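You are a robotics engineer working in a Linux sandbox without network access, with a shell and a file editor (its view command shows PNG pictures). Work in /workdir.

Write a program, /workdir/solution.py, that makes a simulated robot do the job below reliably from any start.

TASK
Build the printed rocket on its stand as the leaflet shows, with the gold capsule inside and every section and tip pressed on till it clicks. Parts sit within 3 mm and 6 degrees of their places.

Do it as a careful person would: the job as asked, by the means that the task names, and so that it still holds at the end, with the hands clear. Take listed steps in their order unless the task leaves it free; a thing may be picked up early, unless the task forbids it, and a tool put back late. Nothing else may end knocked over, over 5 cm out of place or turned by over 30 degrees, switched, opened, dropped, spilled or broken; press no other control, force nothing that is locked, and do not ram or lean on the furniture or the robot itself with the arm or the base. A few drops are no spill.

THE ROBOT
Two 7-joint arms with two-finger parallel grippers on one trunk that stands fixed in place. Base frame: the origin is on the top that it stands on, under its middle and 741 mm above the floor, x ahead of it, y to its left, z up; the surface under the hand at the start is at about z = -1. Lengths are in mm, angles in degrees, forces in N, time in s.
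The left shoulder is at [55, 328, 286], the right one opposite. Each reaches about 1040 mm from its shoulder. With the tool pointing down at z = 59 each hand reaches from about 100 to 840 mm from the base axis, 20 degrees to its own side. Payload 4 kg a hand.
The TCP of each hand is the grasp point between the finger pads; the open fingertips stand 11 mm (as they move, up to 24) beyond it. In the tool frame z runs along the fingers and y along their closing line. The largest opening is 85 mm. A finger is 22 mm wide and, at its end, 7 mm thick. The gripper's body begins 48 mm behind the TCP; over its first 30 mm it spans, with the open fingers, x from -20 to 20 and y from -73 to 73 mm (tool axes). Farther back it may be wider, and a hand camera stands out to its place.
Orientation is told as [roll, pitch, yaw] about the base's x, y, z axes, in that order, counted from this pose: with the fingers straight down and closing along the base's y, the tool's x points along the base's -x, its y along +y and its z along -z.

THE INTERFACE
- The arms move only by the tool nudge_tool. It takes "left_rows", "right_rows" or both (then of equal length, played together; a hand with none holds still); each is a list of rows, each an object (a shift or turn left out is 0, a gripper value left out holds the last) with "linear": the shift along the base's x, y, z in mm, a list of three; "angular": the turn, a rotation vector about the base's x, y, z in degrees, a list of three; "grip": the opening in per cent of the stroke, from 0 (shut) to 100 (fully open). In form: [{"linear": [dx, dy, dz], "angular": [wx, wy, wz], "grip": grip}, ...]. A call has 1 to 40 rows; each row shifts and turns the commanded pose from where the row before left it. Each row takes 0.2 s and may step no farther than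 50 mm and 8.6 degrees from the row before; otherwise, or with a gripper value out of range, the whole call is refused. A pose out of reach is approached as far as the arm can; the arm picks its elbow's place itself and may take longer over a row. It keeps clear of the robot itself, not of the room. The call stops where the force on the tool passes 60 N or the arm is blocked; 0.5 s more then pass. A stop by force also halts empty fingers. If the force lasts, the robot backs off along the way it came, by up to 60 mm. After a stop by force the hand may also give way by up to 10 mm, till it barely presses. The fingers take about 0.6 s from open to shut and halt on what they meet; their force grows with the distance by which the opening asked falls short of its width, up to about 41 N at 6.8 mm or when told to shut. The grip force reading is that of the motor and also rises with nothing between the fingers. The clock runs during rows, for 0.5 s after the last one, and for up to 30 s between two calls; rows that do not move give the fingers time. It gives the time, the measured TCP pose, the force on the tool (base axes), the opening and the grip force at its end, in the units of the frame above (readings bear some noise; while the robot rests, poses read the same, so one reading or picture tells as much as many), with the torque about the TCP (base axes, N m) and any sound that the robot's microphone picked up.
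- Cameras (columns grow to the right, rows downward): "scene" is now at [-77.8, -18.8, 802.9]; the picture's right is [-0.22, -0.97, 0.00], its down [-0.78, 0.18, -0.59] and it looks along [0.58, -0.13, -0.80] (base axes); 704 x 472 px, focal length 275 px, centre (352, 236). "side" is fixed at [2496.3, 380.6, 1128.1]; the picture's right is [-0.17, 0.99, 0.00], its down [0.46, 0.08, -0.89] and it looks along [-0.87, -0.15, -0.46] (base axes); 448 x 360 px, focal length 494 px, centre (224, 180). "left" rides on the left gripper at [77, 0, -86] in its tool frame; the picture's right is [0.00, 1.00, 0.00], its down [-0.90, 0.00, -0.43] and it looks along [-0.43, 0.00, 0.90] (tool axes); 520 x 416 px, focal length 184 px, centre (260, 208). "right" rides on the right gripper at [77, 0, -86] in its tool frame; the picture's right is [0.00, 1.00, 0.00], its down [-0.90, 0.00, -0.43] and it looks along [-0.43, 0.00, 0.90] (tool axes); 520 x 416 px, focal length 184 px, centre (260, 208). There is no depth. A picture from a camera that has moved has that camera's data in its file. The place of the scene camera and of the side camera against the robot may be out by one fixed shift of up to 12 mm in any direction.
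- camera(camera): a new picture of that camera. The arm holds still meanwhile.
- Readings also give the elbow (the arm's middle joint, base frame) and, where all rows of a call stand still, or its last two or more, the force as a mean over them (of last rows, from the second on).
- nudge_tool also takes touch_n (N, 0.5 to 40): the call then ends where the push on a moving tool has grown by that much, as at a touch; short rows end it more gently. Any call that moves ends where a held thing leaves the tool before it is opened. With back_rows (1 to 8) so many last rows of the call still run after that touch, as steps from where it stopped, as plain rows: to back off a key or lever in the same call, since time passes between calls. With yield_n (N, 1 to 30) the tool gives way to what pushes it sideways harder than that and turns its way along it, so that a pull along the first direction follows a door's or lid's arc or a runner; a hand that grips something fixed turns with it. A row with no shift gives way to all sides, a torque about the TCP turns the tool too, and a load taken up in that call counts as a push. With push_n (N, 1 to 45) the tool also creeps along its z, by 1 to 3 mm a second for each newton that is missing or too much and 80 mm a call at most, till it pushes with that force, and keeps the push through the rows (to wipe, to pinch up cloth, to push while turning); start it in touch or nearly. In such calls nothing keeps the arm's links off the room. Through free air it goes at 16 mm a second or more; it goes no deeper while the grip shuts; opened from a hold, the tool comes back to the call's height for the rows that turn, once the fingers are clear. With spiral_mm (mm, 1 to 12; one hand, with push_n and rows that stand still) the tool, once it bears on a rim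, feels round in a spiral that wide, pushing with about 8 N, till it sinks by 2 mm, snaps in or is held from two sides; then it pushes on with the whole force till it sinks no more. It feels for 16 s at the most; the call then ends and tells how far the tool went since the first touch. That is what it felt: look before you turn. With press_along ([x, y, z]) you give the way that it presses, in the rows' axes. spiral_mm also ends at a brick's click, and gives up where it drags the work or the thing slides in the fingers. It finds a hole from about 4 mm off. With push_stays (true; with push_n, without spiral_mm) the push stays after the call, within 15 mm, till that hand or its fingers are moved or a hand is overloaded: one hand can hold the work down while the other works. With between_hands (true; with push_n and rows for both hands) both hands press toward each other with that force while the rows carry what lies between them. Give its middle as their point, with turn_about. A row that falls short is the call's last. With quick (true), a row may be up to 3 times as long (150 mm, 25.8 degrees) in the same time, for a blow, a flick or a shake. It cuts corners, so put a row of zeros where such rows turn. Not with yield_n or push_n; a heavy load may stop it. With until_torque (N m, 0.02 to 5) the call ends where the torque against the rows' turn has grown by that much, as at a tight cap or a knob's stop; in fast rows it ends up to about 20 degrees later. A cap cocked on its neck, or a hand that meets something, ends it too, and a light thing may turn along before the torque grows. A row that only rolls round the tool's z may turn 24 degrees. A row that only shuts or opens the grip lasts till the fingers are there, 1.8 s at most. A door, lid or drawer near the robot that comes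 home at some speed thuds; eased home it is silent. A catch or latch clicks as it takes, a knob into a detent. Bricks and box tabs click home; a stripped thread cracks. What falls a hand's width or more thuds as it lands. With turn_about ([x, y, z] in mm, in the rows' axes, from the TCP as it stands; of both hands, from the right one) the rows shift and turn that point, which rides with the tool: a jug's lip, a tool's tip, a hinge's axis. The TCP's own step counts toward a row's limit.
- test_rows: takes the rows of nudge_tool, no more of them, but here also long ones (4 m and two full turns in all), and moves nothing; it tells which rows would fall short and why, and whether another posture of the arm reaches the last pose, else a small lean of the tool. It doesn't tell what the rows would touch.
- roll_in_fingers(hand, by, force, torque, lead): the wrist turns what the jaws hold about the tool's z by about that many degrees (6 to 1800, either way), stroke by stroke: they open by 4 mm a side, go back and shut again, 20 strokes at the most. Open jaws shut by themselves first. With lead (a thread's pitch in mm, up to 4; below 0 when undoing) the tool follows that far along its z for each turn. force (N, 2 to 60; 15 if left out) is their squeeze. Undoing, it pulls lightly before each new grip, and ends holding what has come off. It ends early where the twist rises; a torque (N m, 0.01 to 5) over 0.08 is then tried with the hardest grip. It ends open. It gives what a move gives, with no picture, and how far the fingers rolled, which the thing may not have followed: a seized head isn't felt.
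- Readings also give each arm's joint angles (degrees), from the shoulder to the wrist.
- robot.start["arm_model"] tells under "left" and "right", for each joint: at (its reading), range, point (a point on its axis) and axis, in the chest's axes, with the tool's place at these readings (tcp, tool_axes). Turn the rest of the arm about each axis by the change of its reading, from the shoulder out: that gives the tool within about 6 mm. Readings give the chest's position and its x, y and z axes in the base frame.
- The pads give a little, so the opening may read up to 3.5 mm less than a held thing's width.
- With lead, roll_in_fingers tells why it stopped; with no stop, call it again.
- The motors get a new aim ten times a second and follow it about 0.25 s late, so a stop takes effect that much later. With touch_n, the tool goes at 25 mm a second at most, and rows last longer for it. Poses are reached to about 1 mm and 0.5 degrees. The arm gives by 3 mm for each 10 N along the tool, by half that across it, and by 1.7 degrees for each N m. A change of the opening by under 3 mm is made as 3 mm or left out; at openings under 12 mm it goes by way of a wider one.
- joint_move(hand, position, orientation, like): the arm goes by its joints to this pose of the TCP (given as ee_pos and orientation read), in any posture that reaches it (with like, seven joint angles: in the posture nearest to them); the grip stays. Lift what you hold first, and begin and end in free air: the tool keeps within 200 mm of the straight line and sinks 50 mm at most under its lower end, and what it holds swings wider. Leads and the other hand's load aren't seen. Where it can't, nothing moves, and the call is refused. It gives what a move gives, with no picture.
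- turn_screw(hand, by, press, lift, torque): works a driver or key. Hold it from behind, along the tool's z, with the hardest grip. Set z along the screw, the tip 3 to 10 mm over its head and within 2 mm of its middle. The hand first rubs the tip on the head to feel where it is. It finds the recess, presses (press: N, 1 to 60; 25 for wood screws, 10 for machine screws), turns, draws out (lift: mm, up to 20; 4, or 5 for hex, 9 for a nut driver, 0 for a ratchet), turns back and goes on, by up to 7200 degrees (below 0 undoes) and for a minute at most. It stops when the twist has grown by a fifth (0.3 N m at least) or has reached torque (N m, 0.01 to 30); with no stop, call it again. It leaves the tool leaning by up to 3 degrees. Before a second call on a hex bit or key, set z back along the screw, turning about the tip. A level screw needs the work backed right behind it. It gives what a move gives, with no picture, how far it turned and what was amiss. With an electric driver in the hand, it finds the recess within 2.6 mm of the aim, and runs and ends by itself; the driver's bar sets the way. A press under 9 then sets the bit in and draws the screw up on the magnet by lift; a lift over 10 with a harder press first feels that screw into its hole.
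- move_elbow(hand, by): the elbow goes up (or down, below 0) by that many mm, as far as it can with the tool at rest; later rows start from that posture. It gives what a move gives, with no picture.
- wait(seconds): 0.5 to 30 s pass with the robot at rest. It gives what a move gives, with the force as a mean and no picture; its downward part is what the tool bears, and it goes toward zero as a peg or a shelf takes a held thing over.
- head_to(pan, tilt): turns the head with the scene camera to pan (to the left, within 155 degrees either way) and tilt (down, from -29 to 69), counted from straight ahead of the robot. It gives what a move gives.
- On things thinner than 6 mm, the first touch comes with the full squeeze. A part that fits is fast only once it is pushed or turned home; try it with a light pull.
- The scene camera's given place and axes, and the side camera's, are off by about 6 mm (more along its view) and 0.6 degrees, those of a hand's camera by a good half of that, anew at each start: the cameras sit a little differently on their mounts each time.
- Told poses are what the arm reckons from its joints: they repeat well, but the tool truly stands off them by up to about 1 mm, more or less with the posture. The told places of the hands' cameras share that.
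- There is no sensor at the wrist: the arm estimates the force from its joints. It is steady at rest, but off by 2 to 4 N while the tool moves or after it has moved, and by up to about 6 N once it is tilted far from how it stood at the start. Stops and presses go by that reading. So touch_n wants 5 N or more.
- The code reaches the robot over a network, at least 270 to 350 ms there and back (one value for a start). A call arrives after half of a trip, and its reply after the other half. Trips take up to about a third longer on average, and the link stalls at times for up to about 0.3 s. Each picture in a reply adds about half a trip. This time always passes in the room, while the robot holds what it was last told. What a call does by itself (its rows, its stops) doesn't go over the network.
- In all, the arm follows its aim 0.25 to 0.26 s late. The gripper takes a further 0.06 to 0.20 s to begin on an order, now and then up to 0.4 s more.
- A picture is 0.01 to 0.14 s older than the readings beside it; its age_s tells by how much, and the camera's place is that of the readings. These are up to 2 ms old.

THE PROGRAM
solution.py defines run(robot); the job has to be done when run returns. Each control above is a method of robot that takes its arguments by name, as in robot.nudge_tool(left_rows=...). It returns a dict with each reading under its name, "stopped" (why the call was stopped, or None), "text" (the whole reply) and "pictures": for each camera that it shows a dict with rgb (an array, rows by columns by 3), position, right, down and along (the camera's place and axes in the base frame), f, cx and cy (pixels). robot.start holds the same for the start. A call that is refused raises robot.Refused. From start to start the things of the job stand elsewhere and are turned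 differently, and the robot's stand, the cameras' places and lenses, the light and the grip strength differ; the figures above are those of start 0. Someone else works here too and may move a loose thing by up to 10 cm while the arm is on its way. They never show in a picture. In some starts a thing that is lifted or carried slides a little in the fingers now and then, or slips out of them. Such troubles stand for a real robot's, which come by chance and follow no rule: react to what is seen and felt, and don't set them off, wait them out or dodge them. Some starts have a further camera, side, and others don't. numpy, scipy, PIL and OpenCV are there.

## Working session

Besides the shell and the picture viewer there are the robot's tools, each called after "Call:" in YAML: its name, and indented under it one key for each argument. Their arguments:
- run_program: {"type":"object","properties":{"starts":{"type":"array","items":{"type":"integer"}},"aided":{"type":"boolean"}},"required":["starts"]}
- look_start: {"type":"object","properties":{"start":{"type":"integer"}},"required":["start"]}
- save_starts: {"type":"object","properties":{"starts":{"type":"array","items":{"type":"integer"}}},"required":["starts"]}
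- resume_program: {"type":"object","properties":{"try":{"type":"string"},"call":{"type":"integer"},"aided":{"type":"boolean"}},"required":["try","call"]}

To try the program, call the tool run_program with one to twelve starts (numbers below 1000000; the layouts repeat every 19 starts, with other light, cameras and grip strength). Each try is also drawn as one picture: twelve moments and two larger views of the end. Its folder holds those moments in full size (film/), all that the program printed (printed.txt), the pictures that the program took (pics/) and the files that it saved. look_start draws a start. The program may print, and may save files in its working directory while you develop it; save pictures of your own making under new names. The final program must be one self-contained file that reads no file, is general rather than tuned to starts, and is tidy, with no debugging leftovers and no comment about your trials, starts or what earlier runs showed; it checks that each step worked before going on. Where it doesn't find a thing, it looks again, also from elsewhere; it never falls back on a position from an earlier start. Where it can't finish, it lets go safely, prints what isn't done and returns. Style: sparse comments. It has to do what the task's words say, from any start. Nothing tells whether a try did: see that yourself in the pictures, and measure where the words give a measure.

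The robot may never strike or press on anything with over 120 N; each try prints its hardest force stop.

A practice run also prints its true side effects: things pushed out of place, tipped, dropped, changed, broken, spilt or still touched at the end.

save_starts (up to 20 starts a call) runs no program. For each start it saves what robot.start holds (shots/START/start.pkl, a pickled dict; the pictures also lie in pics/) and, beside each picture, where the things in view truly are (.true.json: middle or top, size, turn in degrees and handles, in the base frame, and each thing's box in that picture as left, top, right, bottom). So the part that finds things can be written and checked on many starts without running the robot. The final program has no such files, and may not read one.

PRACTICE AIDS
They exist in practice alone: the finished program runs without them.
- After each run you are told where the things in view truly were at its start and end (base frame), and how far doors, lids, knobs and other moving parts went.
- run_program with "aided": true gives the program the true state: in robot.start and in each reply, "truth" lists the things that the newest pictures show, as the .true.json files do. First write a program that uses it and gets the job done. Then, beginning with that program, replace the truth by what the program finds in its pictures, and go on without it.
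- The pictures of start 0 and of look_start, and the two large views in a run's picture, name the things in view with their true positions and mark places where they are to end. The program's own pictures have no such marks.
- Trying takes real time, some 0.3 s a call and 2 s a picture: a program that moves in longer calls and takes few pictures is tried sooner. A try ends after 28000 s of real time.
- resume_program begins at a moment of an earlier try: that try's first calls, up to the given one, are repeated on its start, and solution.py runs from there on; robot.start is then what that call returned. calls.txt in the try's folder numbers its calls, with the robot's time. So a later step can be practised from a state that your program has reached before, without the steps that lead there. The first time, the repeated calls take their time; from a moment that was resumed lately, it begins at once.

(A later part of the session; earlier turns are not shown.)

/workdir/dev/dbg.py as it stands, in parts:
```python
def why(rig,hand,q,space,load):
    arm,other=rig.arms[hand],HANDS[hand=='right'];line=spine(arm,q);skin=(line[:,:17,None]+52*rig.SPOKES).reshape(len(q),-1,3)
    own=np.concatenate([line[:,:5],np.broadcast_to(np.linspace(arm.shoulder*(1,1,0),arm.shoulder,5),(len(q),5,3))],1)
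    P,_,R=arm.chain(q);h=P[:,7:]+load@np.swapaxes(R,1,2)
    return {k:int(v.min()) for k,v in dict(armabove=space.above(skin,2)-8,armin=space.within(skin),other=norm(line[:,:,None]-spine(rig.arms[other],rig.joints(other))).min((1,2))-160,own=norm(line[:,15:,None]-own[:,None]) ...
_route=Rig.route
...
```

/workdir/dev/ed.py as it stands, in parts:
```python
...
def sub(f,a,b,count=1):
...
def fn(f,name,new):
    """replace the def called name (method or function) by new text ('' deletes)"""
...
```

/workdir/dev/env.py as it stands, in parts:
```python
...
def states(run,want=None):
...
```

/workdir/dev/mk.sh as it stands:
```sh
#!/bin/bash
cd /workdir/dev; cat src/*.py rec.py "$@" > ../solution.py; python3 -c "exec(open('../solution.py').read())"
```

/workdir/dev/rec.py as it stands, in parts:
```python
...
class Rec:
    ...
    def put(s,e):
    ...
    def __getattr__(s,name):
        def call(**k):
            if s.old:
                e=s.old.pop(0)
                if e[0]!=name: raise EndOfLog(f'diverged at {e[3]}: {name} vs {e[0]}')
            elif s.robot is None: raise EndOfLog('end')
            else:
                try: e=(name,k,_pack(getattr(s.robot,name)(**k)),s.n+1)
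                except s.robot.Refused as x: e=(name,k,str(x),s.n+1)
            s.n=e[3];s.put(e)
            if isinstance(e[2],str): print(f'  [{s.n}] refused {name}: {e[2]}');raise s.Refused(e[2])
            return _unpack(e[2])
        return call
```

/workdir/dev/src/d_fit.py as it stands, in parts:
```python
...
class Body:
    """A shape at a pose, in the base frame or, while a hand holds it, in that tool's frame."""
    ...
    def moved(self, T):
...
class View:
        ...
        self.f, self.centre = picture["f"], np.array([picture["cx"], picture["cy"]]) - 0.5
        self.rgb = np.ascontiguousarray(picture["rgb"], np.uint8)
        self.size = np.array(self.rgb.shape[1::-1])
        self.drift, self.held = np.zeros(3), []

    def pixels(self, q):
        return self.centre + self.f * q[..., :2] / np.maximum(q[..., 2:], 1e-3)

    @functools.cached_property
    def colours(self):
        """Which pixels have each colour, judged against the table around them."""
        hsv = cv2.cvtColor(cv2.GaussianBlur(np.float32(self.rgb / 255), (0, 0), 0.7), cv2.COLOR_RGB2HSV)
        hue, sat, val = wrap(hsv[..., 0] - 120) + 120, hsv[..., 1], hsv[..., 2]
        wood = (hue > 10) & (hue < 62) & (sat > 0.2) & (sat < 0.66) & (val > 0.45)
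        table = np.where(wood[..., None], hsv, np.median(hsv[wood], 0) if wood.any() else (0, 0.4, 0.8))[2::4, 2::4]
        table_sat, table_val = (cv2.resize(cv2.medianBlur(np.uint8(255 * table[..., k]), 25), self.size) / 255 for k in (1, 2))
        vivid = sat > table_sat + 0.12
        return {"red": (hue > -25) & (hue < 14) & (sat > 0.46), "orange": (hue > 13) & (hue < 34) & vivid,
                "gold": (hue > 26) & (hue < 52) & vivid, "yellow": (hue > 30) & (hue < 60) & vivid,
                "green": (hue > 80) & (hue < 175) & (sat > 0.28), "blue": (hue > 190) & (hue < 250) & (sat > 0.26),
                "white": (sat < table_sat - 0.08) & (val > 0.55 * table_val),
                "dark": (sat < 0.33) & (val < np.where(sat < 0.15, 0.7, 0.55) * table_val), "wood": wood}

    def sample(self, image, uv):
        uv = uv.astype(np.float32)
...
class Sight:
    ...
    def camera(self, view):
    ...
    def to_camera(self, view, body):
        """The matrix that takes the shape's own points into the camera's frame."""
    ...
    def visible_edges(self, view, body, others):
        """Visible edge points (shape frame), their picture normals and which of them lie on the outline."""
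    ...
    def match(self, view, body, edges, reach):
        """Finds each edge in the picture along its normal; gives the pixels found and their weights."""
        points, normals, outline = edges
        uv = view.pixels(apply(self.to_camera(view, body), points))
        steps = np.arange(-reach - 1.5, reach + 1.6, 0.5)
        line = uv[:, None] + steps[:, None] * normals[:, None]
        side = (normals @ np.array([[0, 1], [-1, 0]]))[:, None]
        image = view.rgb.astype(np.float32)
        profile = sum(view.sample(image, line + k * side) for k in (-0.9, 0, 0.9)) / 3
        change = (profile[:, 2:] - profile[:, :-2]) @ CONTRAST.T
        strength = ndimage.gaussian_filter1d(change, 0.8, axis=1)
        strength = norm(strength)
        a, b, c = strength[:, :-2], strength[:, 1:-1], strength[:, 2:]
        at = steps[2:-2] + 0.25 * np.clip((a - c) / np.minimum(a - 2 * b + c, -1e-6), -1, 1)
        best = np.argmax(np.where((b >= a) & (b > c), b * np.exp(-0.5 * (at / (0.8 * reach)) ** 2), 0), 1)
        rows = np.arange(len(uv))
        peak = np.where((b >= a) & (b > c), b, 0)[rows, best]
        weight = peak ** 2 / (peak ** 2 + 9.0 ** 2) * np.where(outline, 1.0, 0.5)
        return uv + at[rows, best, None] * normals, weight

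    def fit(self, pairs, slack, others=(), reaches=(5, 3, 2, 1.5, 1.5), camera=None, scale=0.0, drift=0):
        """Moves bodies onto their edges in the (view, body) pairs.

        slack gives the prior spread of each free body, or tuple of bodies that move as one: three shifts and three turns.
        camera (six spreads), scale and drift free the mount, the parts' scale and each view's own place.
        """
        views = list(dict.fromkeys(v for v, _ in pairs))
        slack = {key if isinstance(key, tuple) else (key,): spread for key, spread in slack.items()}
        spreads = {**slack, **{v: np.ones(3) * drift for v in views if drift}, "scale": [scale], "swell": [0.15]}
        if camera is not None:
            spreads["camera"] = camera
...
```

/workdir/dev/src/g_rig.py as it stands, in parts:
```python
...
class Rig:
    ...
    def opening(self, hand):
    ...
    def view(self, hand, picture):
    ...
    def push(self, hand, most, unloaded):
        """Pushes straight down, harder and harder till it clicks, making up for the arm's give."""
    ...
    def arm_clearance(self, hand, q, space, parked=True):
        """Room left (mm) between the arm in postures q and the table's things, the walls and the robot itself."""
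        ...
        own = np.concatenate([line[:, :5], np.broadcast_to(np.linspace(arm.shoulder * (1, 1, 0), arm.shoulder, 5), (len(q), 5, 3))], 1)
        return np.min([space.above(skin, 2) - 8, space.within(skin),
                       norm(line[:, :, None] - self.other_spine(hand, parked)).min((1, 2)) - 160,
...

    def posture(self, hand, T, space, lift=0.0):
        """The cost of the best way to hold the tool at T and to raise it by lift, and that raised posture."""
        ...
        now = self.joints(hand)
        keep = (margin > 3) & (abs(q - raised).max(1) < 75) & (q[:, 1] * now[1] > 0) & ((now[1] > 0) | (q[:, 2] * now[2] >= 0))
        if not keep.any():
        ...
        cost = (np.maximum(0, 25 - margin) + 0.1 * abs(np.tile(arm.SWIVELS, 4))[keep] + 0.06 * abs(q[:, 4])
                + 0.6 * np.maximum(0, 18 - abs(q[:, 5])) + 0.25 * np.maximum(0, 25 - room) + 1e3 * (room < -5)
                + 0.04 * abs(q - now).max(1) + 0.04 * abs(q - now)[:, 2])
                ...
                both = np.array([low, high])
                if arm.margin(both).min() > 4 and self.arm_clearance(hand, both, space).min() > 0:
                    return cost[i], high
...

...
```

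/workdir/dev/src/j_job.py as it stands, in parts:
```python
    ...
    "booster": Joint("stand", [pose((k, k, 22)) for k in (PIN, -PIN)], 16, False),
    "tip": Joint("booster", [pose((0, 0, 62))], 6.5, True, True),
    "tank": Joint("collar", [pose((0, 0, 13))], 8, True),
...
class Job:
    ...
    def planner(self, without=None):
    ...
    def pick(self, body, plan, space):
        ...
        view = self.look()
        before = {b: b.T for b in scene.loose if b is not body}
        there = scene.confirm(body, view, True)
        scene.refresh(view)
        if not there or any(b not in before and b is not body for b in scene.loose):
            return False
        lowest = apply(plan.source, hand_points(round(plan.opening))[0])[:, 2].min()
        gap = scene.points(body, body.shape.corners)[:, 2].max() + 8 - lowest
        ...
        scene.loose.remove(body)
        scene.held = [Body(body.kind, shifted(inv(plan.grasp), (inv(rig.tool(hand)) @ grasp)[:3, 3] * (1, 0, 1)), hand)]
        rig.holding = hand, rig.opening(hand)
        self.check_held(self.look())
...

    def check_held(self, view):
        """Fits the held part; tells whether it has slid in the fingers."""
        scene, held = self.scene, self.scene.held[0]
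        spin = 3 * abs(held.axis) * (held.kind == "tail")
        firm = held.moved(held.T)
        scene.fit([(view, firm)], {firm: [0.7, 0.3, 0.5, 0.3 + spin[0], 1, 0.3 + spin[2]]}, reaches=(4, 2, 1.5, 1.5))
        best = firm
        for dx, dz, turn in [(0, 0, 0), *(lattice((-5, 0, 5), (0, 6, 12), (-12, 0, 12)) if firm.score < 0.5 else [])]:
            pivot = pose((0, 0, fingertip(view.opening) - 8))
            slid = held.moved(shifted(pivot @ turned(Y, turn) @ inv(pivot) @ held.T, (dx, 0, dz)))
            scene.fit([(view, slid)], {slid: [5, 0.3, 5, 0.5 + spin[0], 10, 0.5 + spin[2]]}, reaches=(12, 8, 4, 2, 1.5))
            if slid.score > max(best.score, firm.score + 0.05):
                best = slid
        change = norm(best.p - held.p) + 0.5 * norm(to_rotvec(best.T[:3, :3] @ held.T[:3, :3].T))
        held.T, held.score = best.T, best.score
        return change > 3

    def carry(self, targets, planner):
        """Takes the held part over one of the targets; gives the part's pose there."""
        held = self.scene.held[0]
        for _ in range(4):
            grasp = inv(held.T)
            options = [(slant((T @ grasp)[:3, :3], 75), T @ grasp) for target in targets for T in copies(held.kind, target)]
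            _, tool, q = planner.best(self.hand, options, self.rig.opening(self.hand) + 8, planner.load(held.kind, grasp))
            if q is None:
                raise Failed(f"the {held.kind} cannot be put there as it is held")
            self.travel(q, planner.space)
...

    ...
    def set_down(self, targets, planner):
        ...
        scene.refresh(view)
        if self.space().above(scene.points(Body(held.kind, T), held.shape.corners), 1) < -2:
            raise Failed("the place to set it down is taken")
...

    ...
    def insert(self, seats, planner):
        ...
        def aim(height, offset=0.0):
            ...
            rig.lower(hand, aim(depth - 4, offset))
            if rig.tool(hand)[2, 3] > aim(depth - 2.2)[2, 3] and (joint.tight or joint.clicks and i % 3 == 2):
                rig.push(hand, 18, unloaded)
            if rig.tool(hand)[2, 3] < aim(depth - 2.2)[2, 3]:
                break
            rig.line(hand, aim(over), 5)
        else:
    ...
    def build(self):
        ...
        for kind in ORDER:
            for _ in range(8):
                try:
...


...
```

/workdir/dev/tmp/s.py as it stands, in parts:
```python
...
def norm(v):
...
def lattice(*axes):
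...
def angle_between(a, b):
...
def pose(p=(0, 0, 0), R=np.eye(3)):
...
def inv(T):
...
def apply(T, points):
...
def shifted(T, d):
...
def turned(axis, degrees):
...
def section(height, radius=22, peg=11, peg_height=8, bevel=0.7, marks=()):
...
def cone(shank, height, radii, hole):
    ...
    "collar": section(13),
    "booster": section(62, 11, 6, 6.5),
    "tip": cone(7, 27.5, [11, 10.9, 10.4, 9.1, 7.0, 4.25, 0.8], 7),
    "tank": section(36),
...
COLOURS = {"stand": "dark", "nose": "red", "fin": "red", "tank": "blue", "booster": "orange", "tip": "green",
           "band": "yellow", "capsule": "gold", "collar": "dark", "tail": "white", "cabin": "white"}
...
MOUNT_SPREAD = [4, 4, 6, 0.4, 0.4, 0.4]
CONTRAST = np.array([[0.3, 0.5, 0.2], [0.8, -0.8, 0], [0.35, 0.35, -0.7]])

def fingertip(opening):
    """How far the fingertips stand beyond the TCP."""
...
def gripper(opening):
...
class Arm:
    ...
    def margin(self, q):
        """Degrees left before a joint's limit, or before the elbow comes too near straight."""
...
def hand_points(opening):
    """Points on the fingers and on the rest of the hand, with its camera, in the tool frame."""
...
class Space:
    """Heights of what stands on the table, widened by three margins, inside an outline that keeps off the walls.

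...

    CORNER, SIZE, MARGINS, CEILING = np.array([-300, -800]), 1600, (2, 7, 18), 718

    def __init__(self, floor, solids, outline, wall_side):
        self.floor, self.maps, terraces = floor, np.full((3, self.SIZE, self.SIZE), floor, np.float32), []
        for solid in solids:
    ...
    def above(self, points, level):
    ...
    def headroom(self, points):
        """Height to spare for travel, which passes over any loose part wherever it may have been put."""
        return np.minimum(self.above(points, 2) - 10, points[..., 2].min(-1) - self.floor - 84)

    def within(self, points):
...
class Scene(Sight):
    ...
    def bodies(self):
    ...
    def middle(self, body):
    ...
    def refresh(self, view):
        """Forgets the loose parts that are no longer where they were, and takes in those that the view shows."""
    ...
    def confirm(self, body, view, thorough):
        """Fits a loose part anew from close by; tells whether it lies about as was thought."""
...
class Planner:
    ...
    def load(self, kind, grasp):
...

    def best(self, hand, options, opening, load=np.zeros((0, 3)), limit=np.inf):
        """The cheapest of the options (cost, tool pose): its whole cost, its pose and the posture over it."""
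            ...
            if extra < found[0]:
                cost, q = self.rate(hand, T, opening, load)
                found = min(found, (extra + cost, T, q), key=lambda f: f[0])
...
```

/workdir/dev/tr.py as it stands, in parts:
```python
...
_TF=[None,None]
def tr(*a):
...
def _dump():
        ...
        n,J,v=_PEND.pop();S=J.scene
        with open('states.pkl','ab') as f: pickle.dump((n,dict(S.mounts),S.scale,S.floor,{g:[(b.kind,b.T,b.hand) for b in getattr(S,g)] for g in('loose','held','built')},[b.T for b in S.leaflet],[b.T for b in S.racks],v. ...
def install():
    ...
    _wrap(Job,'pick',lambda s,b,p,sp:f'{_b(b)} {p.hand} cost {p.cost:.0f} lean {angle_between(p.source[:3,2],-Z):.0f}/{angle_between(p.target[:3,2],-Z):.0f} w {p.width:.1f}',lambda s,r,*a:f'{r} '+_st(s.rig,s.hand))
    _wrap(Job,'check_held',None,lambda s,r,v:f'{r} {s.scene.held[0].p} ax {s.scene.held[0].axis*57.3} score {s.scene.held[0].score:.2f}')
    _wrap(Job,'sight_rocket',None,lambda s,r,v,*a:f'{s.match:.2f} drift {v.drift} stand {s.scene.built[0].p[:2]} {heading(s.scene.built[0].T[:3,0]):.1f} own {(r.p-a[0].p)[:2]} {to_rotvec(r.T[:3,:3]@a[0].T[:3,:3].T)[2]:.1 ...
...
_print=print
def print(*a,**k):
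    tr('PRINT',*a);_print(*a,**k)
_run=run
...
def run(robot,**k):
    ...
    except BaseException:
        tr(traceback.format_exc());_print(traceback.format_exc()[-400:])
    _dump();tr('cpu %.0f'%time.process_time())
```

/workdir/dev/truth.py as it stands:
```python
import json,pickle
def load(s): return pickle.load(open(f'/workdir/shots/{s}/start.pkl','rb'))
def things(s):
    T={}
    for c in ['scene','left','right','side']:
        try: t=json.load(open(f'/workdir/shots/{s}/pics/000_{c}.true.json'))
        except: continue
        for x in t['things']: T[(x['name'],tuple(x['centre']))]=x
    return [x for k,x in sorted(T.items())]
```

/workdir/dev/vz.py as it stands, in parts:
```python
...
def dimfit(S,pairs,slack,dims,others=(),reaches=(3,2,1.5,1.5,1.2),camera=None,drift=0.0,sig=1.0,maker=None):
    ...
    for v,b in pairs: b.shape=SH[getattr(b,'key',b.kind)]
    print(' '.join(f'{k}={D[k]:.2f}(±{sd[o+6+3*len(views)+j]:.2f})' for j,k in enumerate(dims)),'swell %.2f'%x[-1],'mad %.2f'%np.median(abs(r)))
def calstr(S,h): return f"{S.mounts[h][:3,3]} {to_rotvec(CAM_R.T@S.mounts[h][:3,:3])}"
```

View /workdir/dev/a.png

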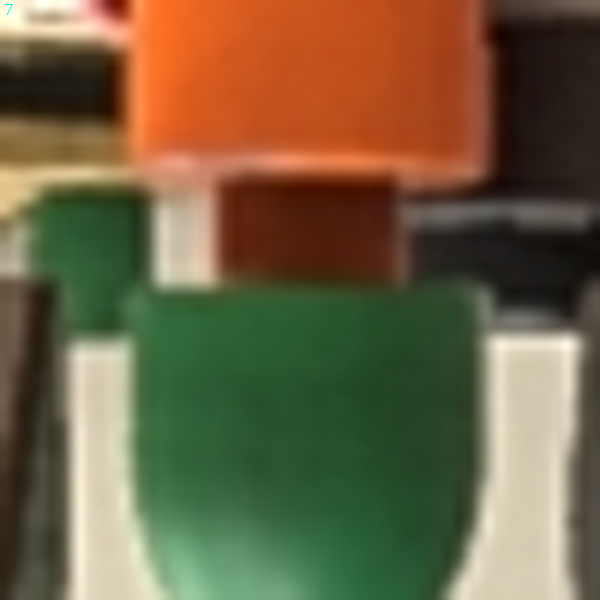

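```bash
cd /workdir/dev; cat > an2.py <<'EOF'
exec(open('env.py').read())
np.set_printoptions(precision=2)
for run in('011','017_start1','017_start3'):
    D={g:[] for g in(1,2.2)};kinds=list(COLOURS)
    for n,S,v in states(run,lambda s:26<s[0]<266 and s[0]%2==0):
        raw=v.rgb
        for b in S.built+S.held+S.loose:
            if b.hand or norm(S.camera(v)[:3,3]-b.p)<230:
                if b in S.loose: S.fit([(v,b)],{b:[2,2,0.01,0,0,5]},S.bodies(),(3,2,1.5))
                e=S.visible_edges(v,b,S.bodies()+v.held+[Body(gripper(v.opening),np.eye(4),v.hand)])
                if len(e[0])<20: continue
                q=apply(S.to_camera(v,b),e[0]);uv=v.pixels(q)
                L=v.sample(raw.astype(np.float32),uv[:,None]+np.array([-2,2])[:,None]*e[1][:,None])@CONTRAST[0]
                for g in D:
                    v.rgb=255*(raw/255)**g;seen,w=S.match(v,b,e,1.5);m=np.sum((seen-uv)*e[1],1)
                    D[g].append(np.column_stack([(L[:,1]-L[:,0])/(L.sum(1)+1),m,0*m+kinds.index(b.kind),m*q[:,2]/v.f])[(w>.5)&e[2]])
                v.rgb=raw
    for g in D:
        d=np.vstack(D[g]);B=[-1,-.4,-.15,0,.15,.4,1]
        print(run,g,np.array([np.median(d[(d[:,0]>a)&(d[:,0]<=b),1]) for a,b in zip(B,B[1:])]),'mad %.2f'%np.median(abs(d[:,1])),' '.join('%s %.2f'%(k[:3],np.median(d[d[:,2]==i,3])) for i,k in enumerate(kinds) if (d[:,2]==i).any()))
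EOF
OMP_NUM_THREADS=1 python3 an2.py
```

```text
011 1 [ 0.13  0.13  0.13 -0.06 -0.11 -0.15] mad 0.21 sta -0.10 fin -0.00 boo -0.08 tip -0.38 cap -0.12 col -0.05 tai 0.09
011 2.2 [-0.09 -0.03  0.01  0.03  0.02  0.03] mad 0.18 sta -0.02 fin 0.00 boo 0.06 tip -0.13 cap 0.03 col 0.08 tai -0.01
017_start1 1 [ 0.27  0.17  0.07 -0.07 -0.23 -0.23] mad 0.28 sta -0.11 nos -0.40 fin -0.09 boo -0.03 tip -0.19 cap 0.03 col -0.12 tai 0.19 cab 0.03
017_start1 2.2 [-0.04 -0.09 -0.09  0.06 -0.01  0.05] mad 0.22 sta 0.04 nos -0.18 fin -0.10 boo 0.06 tip 0.06 cap 0.10 col 0.09 tai 0.01 cab -0.03
017_start3 1 [ 0.2   0.07  0.06 -0.12 -0.14 -0.18] mad 0.21 sta -0.17 fin -0.03 tan -0.08 boo -0.10 tip -0.24 ban 0.02 cap -0.09 col -0.10 tai 0.11 cab 0.06
017_start3 2.2 [ 0.05 -0.05 -0.06  0.02 -0.05 -0.04] mad 0.18 sta -0.07 fin -0.05 tan 0.02 boo -0.02 tip -0.08 ban -0.03 cap 0.07 col 0.01 tai 0.03 cab 0.01
```

```bash
cd /workdir/dev; python3 - <<'EOF'
from ed import *
fn('d','sample','''
    @functools.cached_property
    def light(self):
        return np.float32(self.rgb / 255) ** GAMMA

    def sample(self, uv):
        uv = uv.astype(np.float32)
        return np.maximum(cv2.remap(self.light, uv[..., 0], uv[..., 1], cv2.INTER_CUBIC, borderMode=cv2.BORDER_REPLICATE), 0)
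''')
sub('d',"""        image = view.rgb.astype(np.float32)
        profile = sum(view.sample(image, line + k * side) for k in (-0.9, 0, 0.9)) / 3
        change = (profile[:, 2:] - profile[:, :-2]) @ CONTRAST.T
        strength = ndimage.gaussian_filter1d(change, 0.8, axis=1)
        strength = norm(strength)
""","""        profile = sum(view.sample(line + k * side) for k in (-0.9, 0, 0.9)) / 3
        strength, shown = (norm(ndimage.gaussian_filter1d((p[:, 2:] - p[:, :-2]) @ CONTRAST.T, 0.8, axis=1))
                           for p in (255 * profile, 255 * profile ** (1 / GAMMA)))
""")
sub('d',"""        best = np.argmax(np.where((b >= a) & (b > c), b * np.exp(-0.5 * (at / (0.8 * reach)) ** 2), 0), 1)
        rows = np.arange(len(uv))
        peak = np.where((b >= a) & (b > c), b, 0)[rows, best]
""","""        peaks = np.where((b >= a) & (b > c), shown[:, 1:-1], 0)
        rows, best = np.arange(len(uv)), np.argmax(peaks * np.exp(-0.5 * (at / (0.8 * reach)) ** 2), 1)
        peak = peaks[rows, best]
""")
sub('d','"swell": [0.15]','"swell": [0.08]')
sub('c',"CONTRAST =","GAMMA = 2.2\nCONTRAST =")
sub('c',"section(62, 11, 6, 6.5)","section(62, 11, 6, 7, 0.4)")
sub('c',"cone(7, 27.5, [11, 10.9, 10.4, 9.1, 7.0, 4.25, 0.8], 7)","cone(7, 27.3, [11, 10.85, 10.3, 9.1, 7.1, 4.4, 0.8], 7)")
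sub('j',"6.5, True, True)","7.5, True, True)")
fn('j','check_held','''
    def check_held(self, view):
        """Fits the held part; tells whether it has slid in the fingers."""
        scene, held = self.scene, self.scene.held[0]
        spin = 3 * abs(held.axis) * (held.kind == "tail")
        firm = held.moved(self.grasped)
        scene.fit([(view, firm)], {firm: [0.3, 0.3, 0.3, 0.3 + spin[0], 0.5, 0.3 + spin[2]]}, scene.built, (3, 2, 1.5))
        best, pivot = firm, pose((0, 0, fingertip(view.opening) - 8))
        points, normals, outline = scene.visible_edges(view, firm, [*scene.built, Body(gripper(view.opening), np.eye(4), view.hand)])
        for dx, dz, turn in [(0, 0, 0), *(lattice((-5, 0, 5), (0, 6, 12), (-12, 0, 12)) if firm.score < 0.5 else [])]:
            slid = held.moved(shifted(pivot @ turned(Y, turn) @ inv(pivot) @ firm.T, (dx, 0, dz)))
            scene.fit([(view, slid)], {slid: [4, 0.3, 4, 0.5 + spin[0], 8, 0.5 + spin[2]]}, scene.built, (12, 8, 4, 2, 1.5))
            before, after = (view.pixels(apply(scene.to_camera(view, b), points[outline])) for b in (firm, slid))
            if slid.score > max(best.score, firm.score + 0.08, 0.5) and abs(np.sum((after - before) * normals[outline], 1)).max(initial=0) > 1.5:
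                best = slid
        self.firm = firm.score
        held.T, held.score = best.T, best.score
        if best is not firm:
            self.grasped = best.T
        return best is not firm
''')
sub('j',"""        scene.held = [Body(body.kind, shifted(inv(plan.grasp), (inv(rig.tool(hand)) @ grasp)[:3, 3] * (1, 0, 1)), hand)]
""","""        self.grasped = shifted(inv(plan.grasp), (inv(rig.tool(hand)) @ grasp)[:3, 3] * (1, 0, 1))
        scene.held = [Body(body.kind, self.grasped, hand)]
""")
sub('j',"""        before = {b: b.T for b in scene.loose if b is not body}
        there = scene.confirm(body, view, True)
        scene.refresh(view)
        if not there or any(b not in before and b is not body for b in scene.loose):
            return False
""","""        there = scene.confirm(body, view, True)
        scene.refresh(view)
        if not there or body not in scene.loose or not self.planner(body).fits(body.T @ on_body, plan.opening, 1):
            return False
""")
fn('i','rate','''
    def fits(self, T, opening, leeway=0):
        """Whether the hand has room at T; with leeway it may come closer to things than a plan should take it."""
        fingers, rest = (apply(T, points) for points in hand_points(round(opening)))
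        return (self.space.above(fingers, 1 - leeway) > 0.3 - leeway and self.space.above(rest, 2 - leeway) > 3 - 2 * leeway
                and self.space.within(rest) > -10 * leeway)

    def rate(self, hand, T, opening, load, leeway):
        """The cost of coming straight down to the tool pose T, and the posture to start that from."""
        key = hand, round(opening), len(load), leeway, *np.round(T[:3] * (30, 30, 30, 1)).ravel()
        if key not in self.rated:
            self.rated[key] = np.inf, None
            if self.fits(T, opening, leeway):
                space = self.space
                fingers, rest = (apply(T, points) for points in hand_points(round(opening)))
                everything = np.vstack([fingers, rest, apply(T, load)])
                lift = max(5 - space.headroom(everything), 30 - space.above(everything, 3), 0)
                cost, q = self.rig.posture(hand, T, space, lift, leeway)
                tight = 8 * (space.above(fingers, 2) < 0) + 3 * (space.above(fingers, 3) < 0)
                sight = apply(T, np.linspace(self.rig.mounts[hand][:3, 3], load.mean(0) if len(load) else 24 * Z, 30))
                self.rated[key] = cost + tight + np.clip(12 - space.above(rest, 3), 0, 12) + 25 * (space.above(sight, 0) < -15), q
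        return self.rated[key]
''')
sub('i',"limit=np.inf):","limit=np.inf, leeway=0):");sub('i',"self.rate(hand, T, opening, load)","self.rate(hand, T, opening, load, leeway)")
sub('f',"1600, (2, 7, 18), 718","1600, (1, 2, 7, 18), 718");sub('f',"np.full((3, self","np.full((4, self");sub('f',"three margins","four margins")
sub('f',"self.above(points, 2) - 10","self.above(points, 3) - 10")
sub('g',"space.above(skin, 2)","space.above(skin, 3)");sub('dbg.py',"above(skin,2)","above(skin,3)")
sub('g',"space, lift=0.0):","space, lift=0.0, leeway=0):")
sub('g',"keep = (margin > 3) &","keep = (margin > 5 - 2 * leeway) &")
sub('g',"1e3 * (room < -5)","1e3 * (room < -5 - 10 * leeway)")
sub('g',"arm.margin(both).min() > 4 and self.arm_clearance(hand, both, space).min() > 0","arm.margin(both).min() > 6 - 2 * leeway and self.arm_clearance(hand, both, space).min() > -10 * leeway")
sub('j',"held.shape.corners), 1) < -2","held.shape.corners), 2) < -2")
sub('j',"""            _, tool, q = planner.best(self.hand, options, self.rig.opening(self.hand) + 8, planner.load(held.kind, grasp))
            if q is None:
                raise""","""            for leeway in (0, 1):
                _, tool, q = planner.best(self.hand, options, self.rig.opening(self.hand) + 9,
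                                          planner.load(held.kind, grasp), leeway=leeway)
                if q is not None:
                    break
            else:
                raise""")
sub('j',"""            if rig.tool(hand)[2, 3] > aim(depth - 2.2)[2, 3] and (joint.tight or joint.clicks and i % 3 == 2):
                rig.push(hand, 18, unloaded)
            if rig.tool(hand)[2, 3] < aim(depth - 2.2)[2, 3]:
""","""            if rig.tool(hand)[2, 3] > aim(depth - 2.2)[2, 3] and (joint.tight or joint.clicks and i % 3 == 2):
                rig.push(hand, 7 if joint.tight else 15, unloaded)
            if joint.tight or rig.tool(hand)[2, 3] < aim(depth - 2.2)[2, 3]:
""")
sub('j',"for _ in range(8):","for _ in range(12):")
sub('tr.py',"score {s.scene.held[0].score:.2f}'","score {s.scene.held[0].score:.2f}/{s.firm:.2f}'")
sub('rec.py',"            s.n=e[3];s.put(e)\n","            s.n=e[3];s.put(e)\n            if name=='camera': s.truth=e[2].get('truth')\n")
sub('rec.py',";s.n=0",";s.n=0;s.truth=None")
sub('rec.py',"e=(name,k,str(x),s.n+1)","e=(name,k,str(x),s.n)")
sub('tr.py',"        with open('states.pkl'","""        t=_TF[1].truth;t=t['things'] if isinstance(t,dict) else t
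        for b in S.held if t else ():
            m=apply(v.tool,S.middle(b))+v.drift;x=min(t,key=lambda x:norm(m-x['centre']));a=angle_between(v.tool[:3,:3]@b.axis,Z)
            if 1.5<norm(m-x['centre'])<25 or abs(a-x['tilt'])>1.6: tr('TRUTH held err',m-x['centre'],'tilt %.0f/%d'%(a,x['tilt']),x['name'])
        with open('states.pkl'""")
sub('tr.py',"_print(traceback.format_exc()[-400:])","_print(traceback.format_exc().split('\\n')[-2])")
sub('tr.py',"    tr('PRINT',*a);_print(*a,**k)","    tr('PRINT',*a)")
EOF
./mk.sh tr.py
```

```text
(no output)
```

Call:
run_program:
  starts: [0,1,3,5]
  aided: true

```text
start 0: the program ran to its end; ended at 698 s after 357 calls; force stops 0; side effects: none; picture: runs/021_start0/film.png
truly, at the start (base frame, mm): rocket stand middle [695.0, 85.0, 19.0], turned 10.0 degrees; tail section middle [522.0, -209.0, 30.0], turned -65.0 degrees; fin middle [230.0, -78.0, 27.0], turned -16.0 degrees; fin middle [240.0, -41.0, 27.0], turned -16.0 degrees; fin middle [251.0, -4.0, 27.0], turned -16.0 degrees; fin middle [261.0, 34.0, 27.0], turned -16.0 degrees; capsule middle [674.0, -162.0, 12.0], turned 90.0 degrees; booster middle [626.0, -226.0, 36.0], turned 107.0 degrees; booster middle [781.0, -78.0, 36.0], turned 169.0 degrees; collar middle [351.0, 100.0, 10.0], turned -167.0 degrees; tank section middle [599.0, -101.0, 23.0], turned 53.0 degrees; band middle [849.0, 145.0, 10.0], turned 7.0 degrees; cabin section middle [947.0, 133.0, 17.0], turned -56.0 degrees; nose cone middle [530.0, 30.0, 21.0], turned 5.0 degrees; booster tip middle [477.0, -127.0, 9.0], turned 41.0 degrees; booster tip middle [379.0, -140.0, 9.0], turned -89.0 degrees
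truly, at the end (base frame, mm): rocket stand middle [695.0, 85.0, 19.0], turned 10.0 degrees; tail section middle [695.0, 85.0, 54.0], turned 10.0 degrees; fin middle [656.0, 78.0, 52.0], turned -170.0 degrees; fin middle [702.0, 46.0, 52.0], turned -80.0 degrees; fin middle [689.0, 124.0, 52.0], turned 100.0 degrees; fin middle [734.0, 91.0, 52.0], turned 10.0 degrees; capsule middle [674.0, -162.0, 12.0], turned 90.0 degrees; booster middle [671.0, 51.0, 60.0], turned 87.0 degrees; booster middle [719.0, 119.0, 60.0], turned -166.0 degrees; collar middle [695.0, 85.0, 88.0], turned -113.0 degrees; tank section middle [599.0, -101.0, 23.0], turned 53.0 degrees; band middle [849.0, 145.0, 10.0], turned 7.0 degrees; cabin section middle [947.0, 133.0, 17.0], turned -56.0 degrees; nose cone middle [530.0, 30.0, 21.0], turned 5.0 degrees; booster tip middle [769.0, 107.0, 10.0], turned -173.0 degrees; booster tip middle [671.0, 51.0, 104.0], turned -151.0 degrees
<run_path>.Failed: the tip could not be put on

start 1: the program ran to its end; ended at 917 s after 485 calls; force stops 0; side effects: none; picture: runs/021_start1/film.png
truly, at the start (base frame, mm): rocket stand middle [623.0, -13.0, 20.0], turned 2.0 degrees; tail section middle [496.0, 27.0, 31.0], turned -9.0 degrees; fin middle [459.0, -179.0, 27.0], turned 28.0 degrees; fin middle [442.0, -146.0, 27.0], turned 28.0 degrees; fin middle [425.0, -113.0, 27.0], turned 28.0 degrees; fin middle [408.0, -81.0, 27.0], turned 28.0 degrees; capsule middle [572.0, 94.0, 12.0], turned -132.0 degrees; booster middle [952.0, -16.0, 37.0], turned -133.0 degrees; booster middle [873.0, -53.0, 37.0], turned 55.0 degrees; collar middle [281.0, -3.0, 11.0], turned -49.0 degrees; tank section middle [754.0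, 15.0, 23.0], turned -174.0 degrees; band middle [683.0, -199.0, 11.0], turned 66.0 degrees; cabin section middle [592.0, -123.0, 18.0], turned 57.0 degrees; nose cone middle [878.0, 67.0, 21.0], turned -128.0 degrees; booster tip middle [299.0, -167.0, 10.0], turned 141.0 degrees; booster tip middle [247.0, -67.0, 10.0], turned 118.0 degrees
truly, at the end (base frame, mm): rocket stand middle [623.0, -13.0, 20.0], turned 3.0 degrees; tail section middle [623.0, -13.0, 54.0], turned 3.0 degrees; fin middle [584.0, -14.0, 53.0], turned -177.0 degrees; fin middle [626.0, -52.0, 53.0], turned -87.0 degrees; fin middle [621.0, 27.0, 53.0], turned 93.0 degrees; fin middle [663.0, -10.0, 53.0], turned 3.0 degrees; capsule middle [624.0, -13.0, 186.0], turned -144.0 degrees; booster middle [595.0, -44.0, 60.0], turned -130.0 degrees; booster middle [651.0, 18.0, 60.0], turned 72.0 degrees; collar middle [623.0, -13.0, 89.0], turned -121.0 degrees; tank section middle [623.0, -13.0, 115.0], turned -171.0 degrees; band middle [623.0, -13.0, 142.0], turned 69.0 degrees; cabin section middle [623.0, -13.0, 163.0], turned 61.0 degrees; nose cone middle [623.0, -13.0, 203.0], turned 137.0 degrees; booster tip middle [651.0, 18.0, 105.0], turned -174.0 degrees; booster tip middle [595.0, -44.0, 105.0], turned -98.0 degrees

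start 3: the program ran to its end; ended at 936 s after 527 calls; force stops 0; side effects: none; picture: runs/021_start3/film.png
truly, at the start (base frame, mm): rocket stand middle [495.0, -110.0, 10.0], turned 31.0 degrees; tail section middle [108.0, -36.0, 20.0], turned -100.0 degrees; fin middle [335.0, -84.0, 17.0], turned -2.0 degrees; fin middle [336.0, -45.0, 17.0], turned -2.0 degrees; fin middle [337.0, -6.0, 17.0], turned -2.0 degrees; fin middle [339.0, 33.0, 17.0], turned -2.0 degrees; capsule middle [762.0, -125.0, 3.0], turned 70.0 degrees; booster middle [712.0, -77.0, 25.0], turned -21.0 degrees; booster middle [890.0, -1.0, 25.0], turned -122.0 degrees; collar middle [258.0, 77.0, 2.0], turned -170.0 degrees; tank section middle [637.0, 1.0, 13.0], turned -118.0 degrees; band middle [558.0, 25.0, 2.0], turned -132.0 degrees; cabin section middle [737.0, 58.0, 8.0], turned -169.0 degrees; nose cone middle [780.0, 207.0, 11.0], turned 4.0 degrees; booster tip middle [206.0, -80.0, 1.0], turned 154.0 degrees; booster tip middle [397.0, -257.0, 1.0], turned 115.0 degrees
truly, at the end (base frame, mm): rocket stand middle [496.0, -110.0, 10.0], turned 31.0 degrees; tail section middle [496.0, -110.0, 41.0], turned -149.0 degrees; fin middle [477.0, -79.0, 40.0], turned 121.0 degrees; fin middle [527.0, -91.0, 40.0], turned 31.0 degrees; fin middle [465.0, -128.0, 40.0], turned -149.0 degrees; booster middle [505.0, -74.0, 47.0], turned -110.0 degrees; booster middle [487.0, -146.0, 47.0], turned -61.0 degrees; collar middle [496.0, -110.0, 72.0], turned 131.0 degrees; tank section middle [496.0, -110.0, 97.0], turned -57.0 degrees; band middle [496.0, -110.0, 121.0], turned -161.0 degrees; cabin section middle [496.0, -110.0, 140.0], turned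 -167.0 degrees; nose cone middle [496.0, -110.0, 176.0], turned 1.0 degrees; booster tip middle [487.0, -146.0, 87.0], turned -84.0 degrees; booster tip middle [505.0, -74.0, 87.0], turned 110.0 degrees; fin holder middle [344.0, -24.0, -1.0], turned 6.0 degrees; leaflet middle [429.0, 238.0, 122.0], turned 0.0 degrees

start 5: the program ran to its end; ended at 823 s after 444 calls; force stops 0; side effects: none; picture: runs/021_start5/film.png
truly, at the start (base frame, mm): rocket stand middle [395.0, -86.0, 13.0], turned -96.0 degrees; tail section middle [308.0, -277.0, 23.0], turned 80.0 degrees; fin middle [235.0, -119.0, 19.0], turned 0.0 degrees; fin middle [235.0, -84.0, 19.0], turned 0.0 degrees; fin middle [235.0, -49.0, 19.0], turned 0.0 degrees; fin middle [235.0, -13.0, 19.0], turned 0.0 degrees; capsule middle [750.0, -338.0, 5.0], turned 117.0 degrees; booster middle [498.0, -27.0, 29.0], turned 158.0 degrees; booster middle [596.0, -331.0, 29.0], turned -46.0 degrees; collar middle [98.0, -134.0, 4.0], turned -60.0 degrees; tank section middle [327.0, -208.0, 16.0], turned -17.0 degrees; band middle [562.0, -69.0, 4.0], turned 43.0 degrees; cabin section middle [668.0, -52.0, 11.0], turned 136.0 degrees; nose cone middle [553.0, -156.0, 14.0], turned -160.0 degrees; booster tip middle [232.0, -239.0, 2.0], turned -49.0 degrees; booster tip middle [120.0, -54.0, 2.0], turned -177.0 degrees
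truly, at the end (base frame, mm): rocket stand middle [395.0, -85.0, 13.0], turned -96.0 degrees; tail section middle [395.0, -85.0, 47.0], turned -6.0 degrees; fin middle [391.0, -124.0, 45.0], turned -96.0 degrees; fin middle [434.0, -90.0, 45.0], turned -7.0 degrees; fin middle [400.0, -46.0, 45.0], turned 84.0 degrees; fin middle [356.0, -81.0, 45.0], turned 174.0 degrees; capsule middle [395.0, -85.0, 177.0], turned -161.0 degrees; booster middle [369.0, -54.0, 53.0], turned 123.0 degrees; booster middle [421.0, -117.0, 53.0], turned -51.0 degrees; collar middle [395.0, -85.0, 81.0], turned -126.0 degrees; tank section middle [395.0, -85.0, 107.0], turned -69.0 degrees; band middle [395.0, -85.0, 133.0], turned 82.0 degrees; cabin section middle [395.0, -85.0, 154.0], turned 145.0 degrees; nose cone middle [395.0, -85.0, 194.0], turned -142.0 degrees; booster tip middle [369.0, -54.0, 96.0], turned 141.0 degrees; booster tip middle [421.0, -117.0, 96.0], turned -24.0 degrees
```

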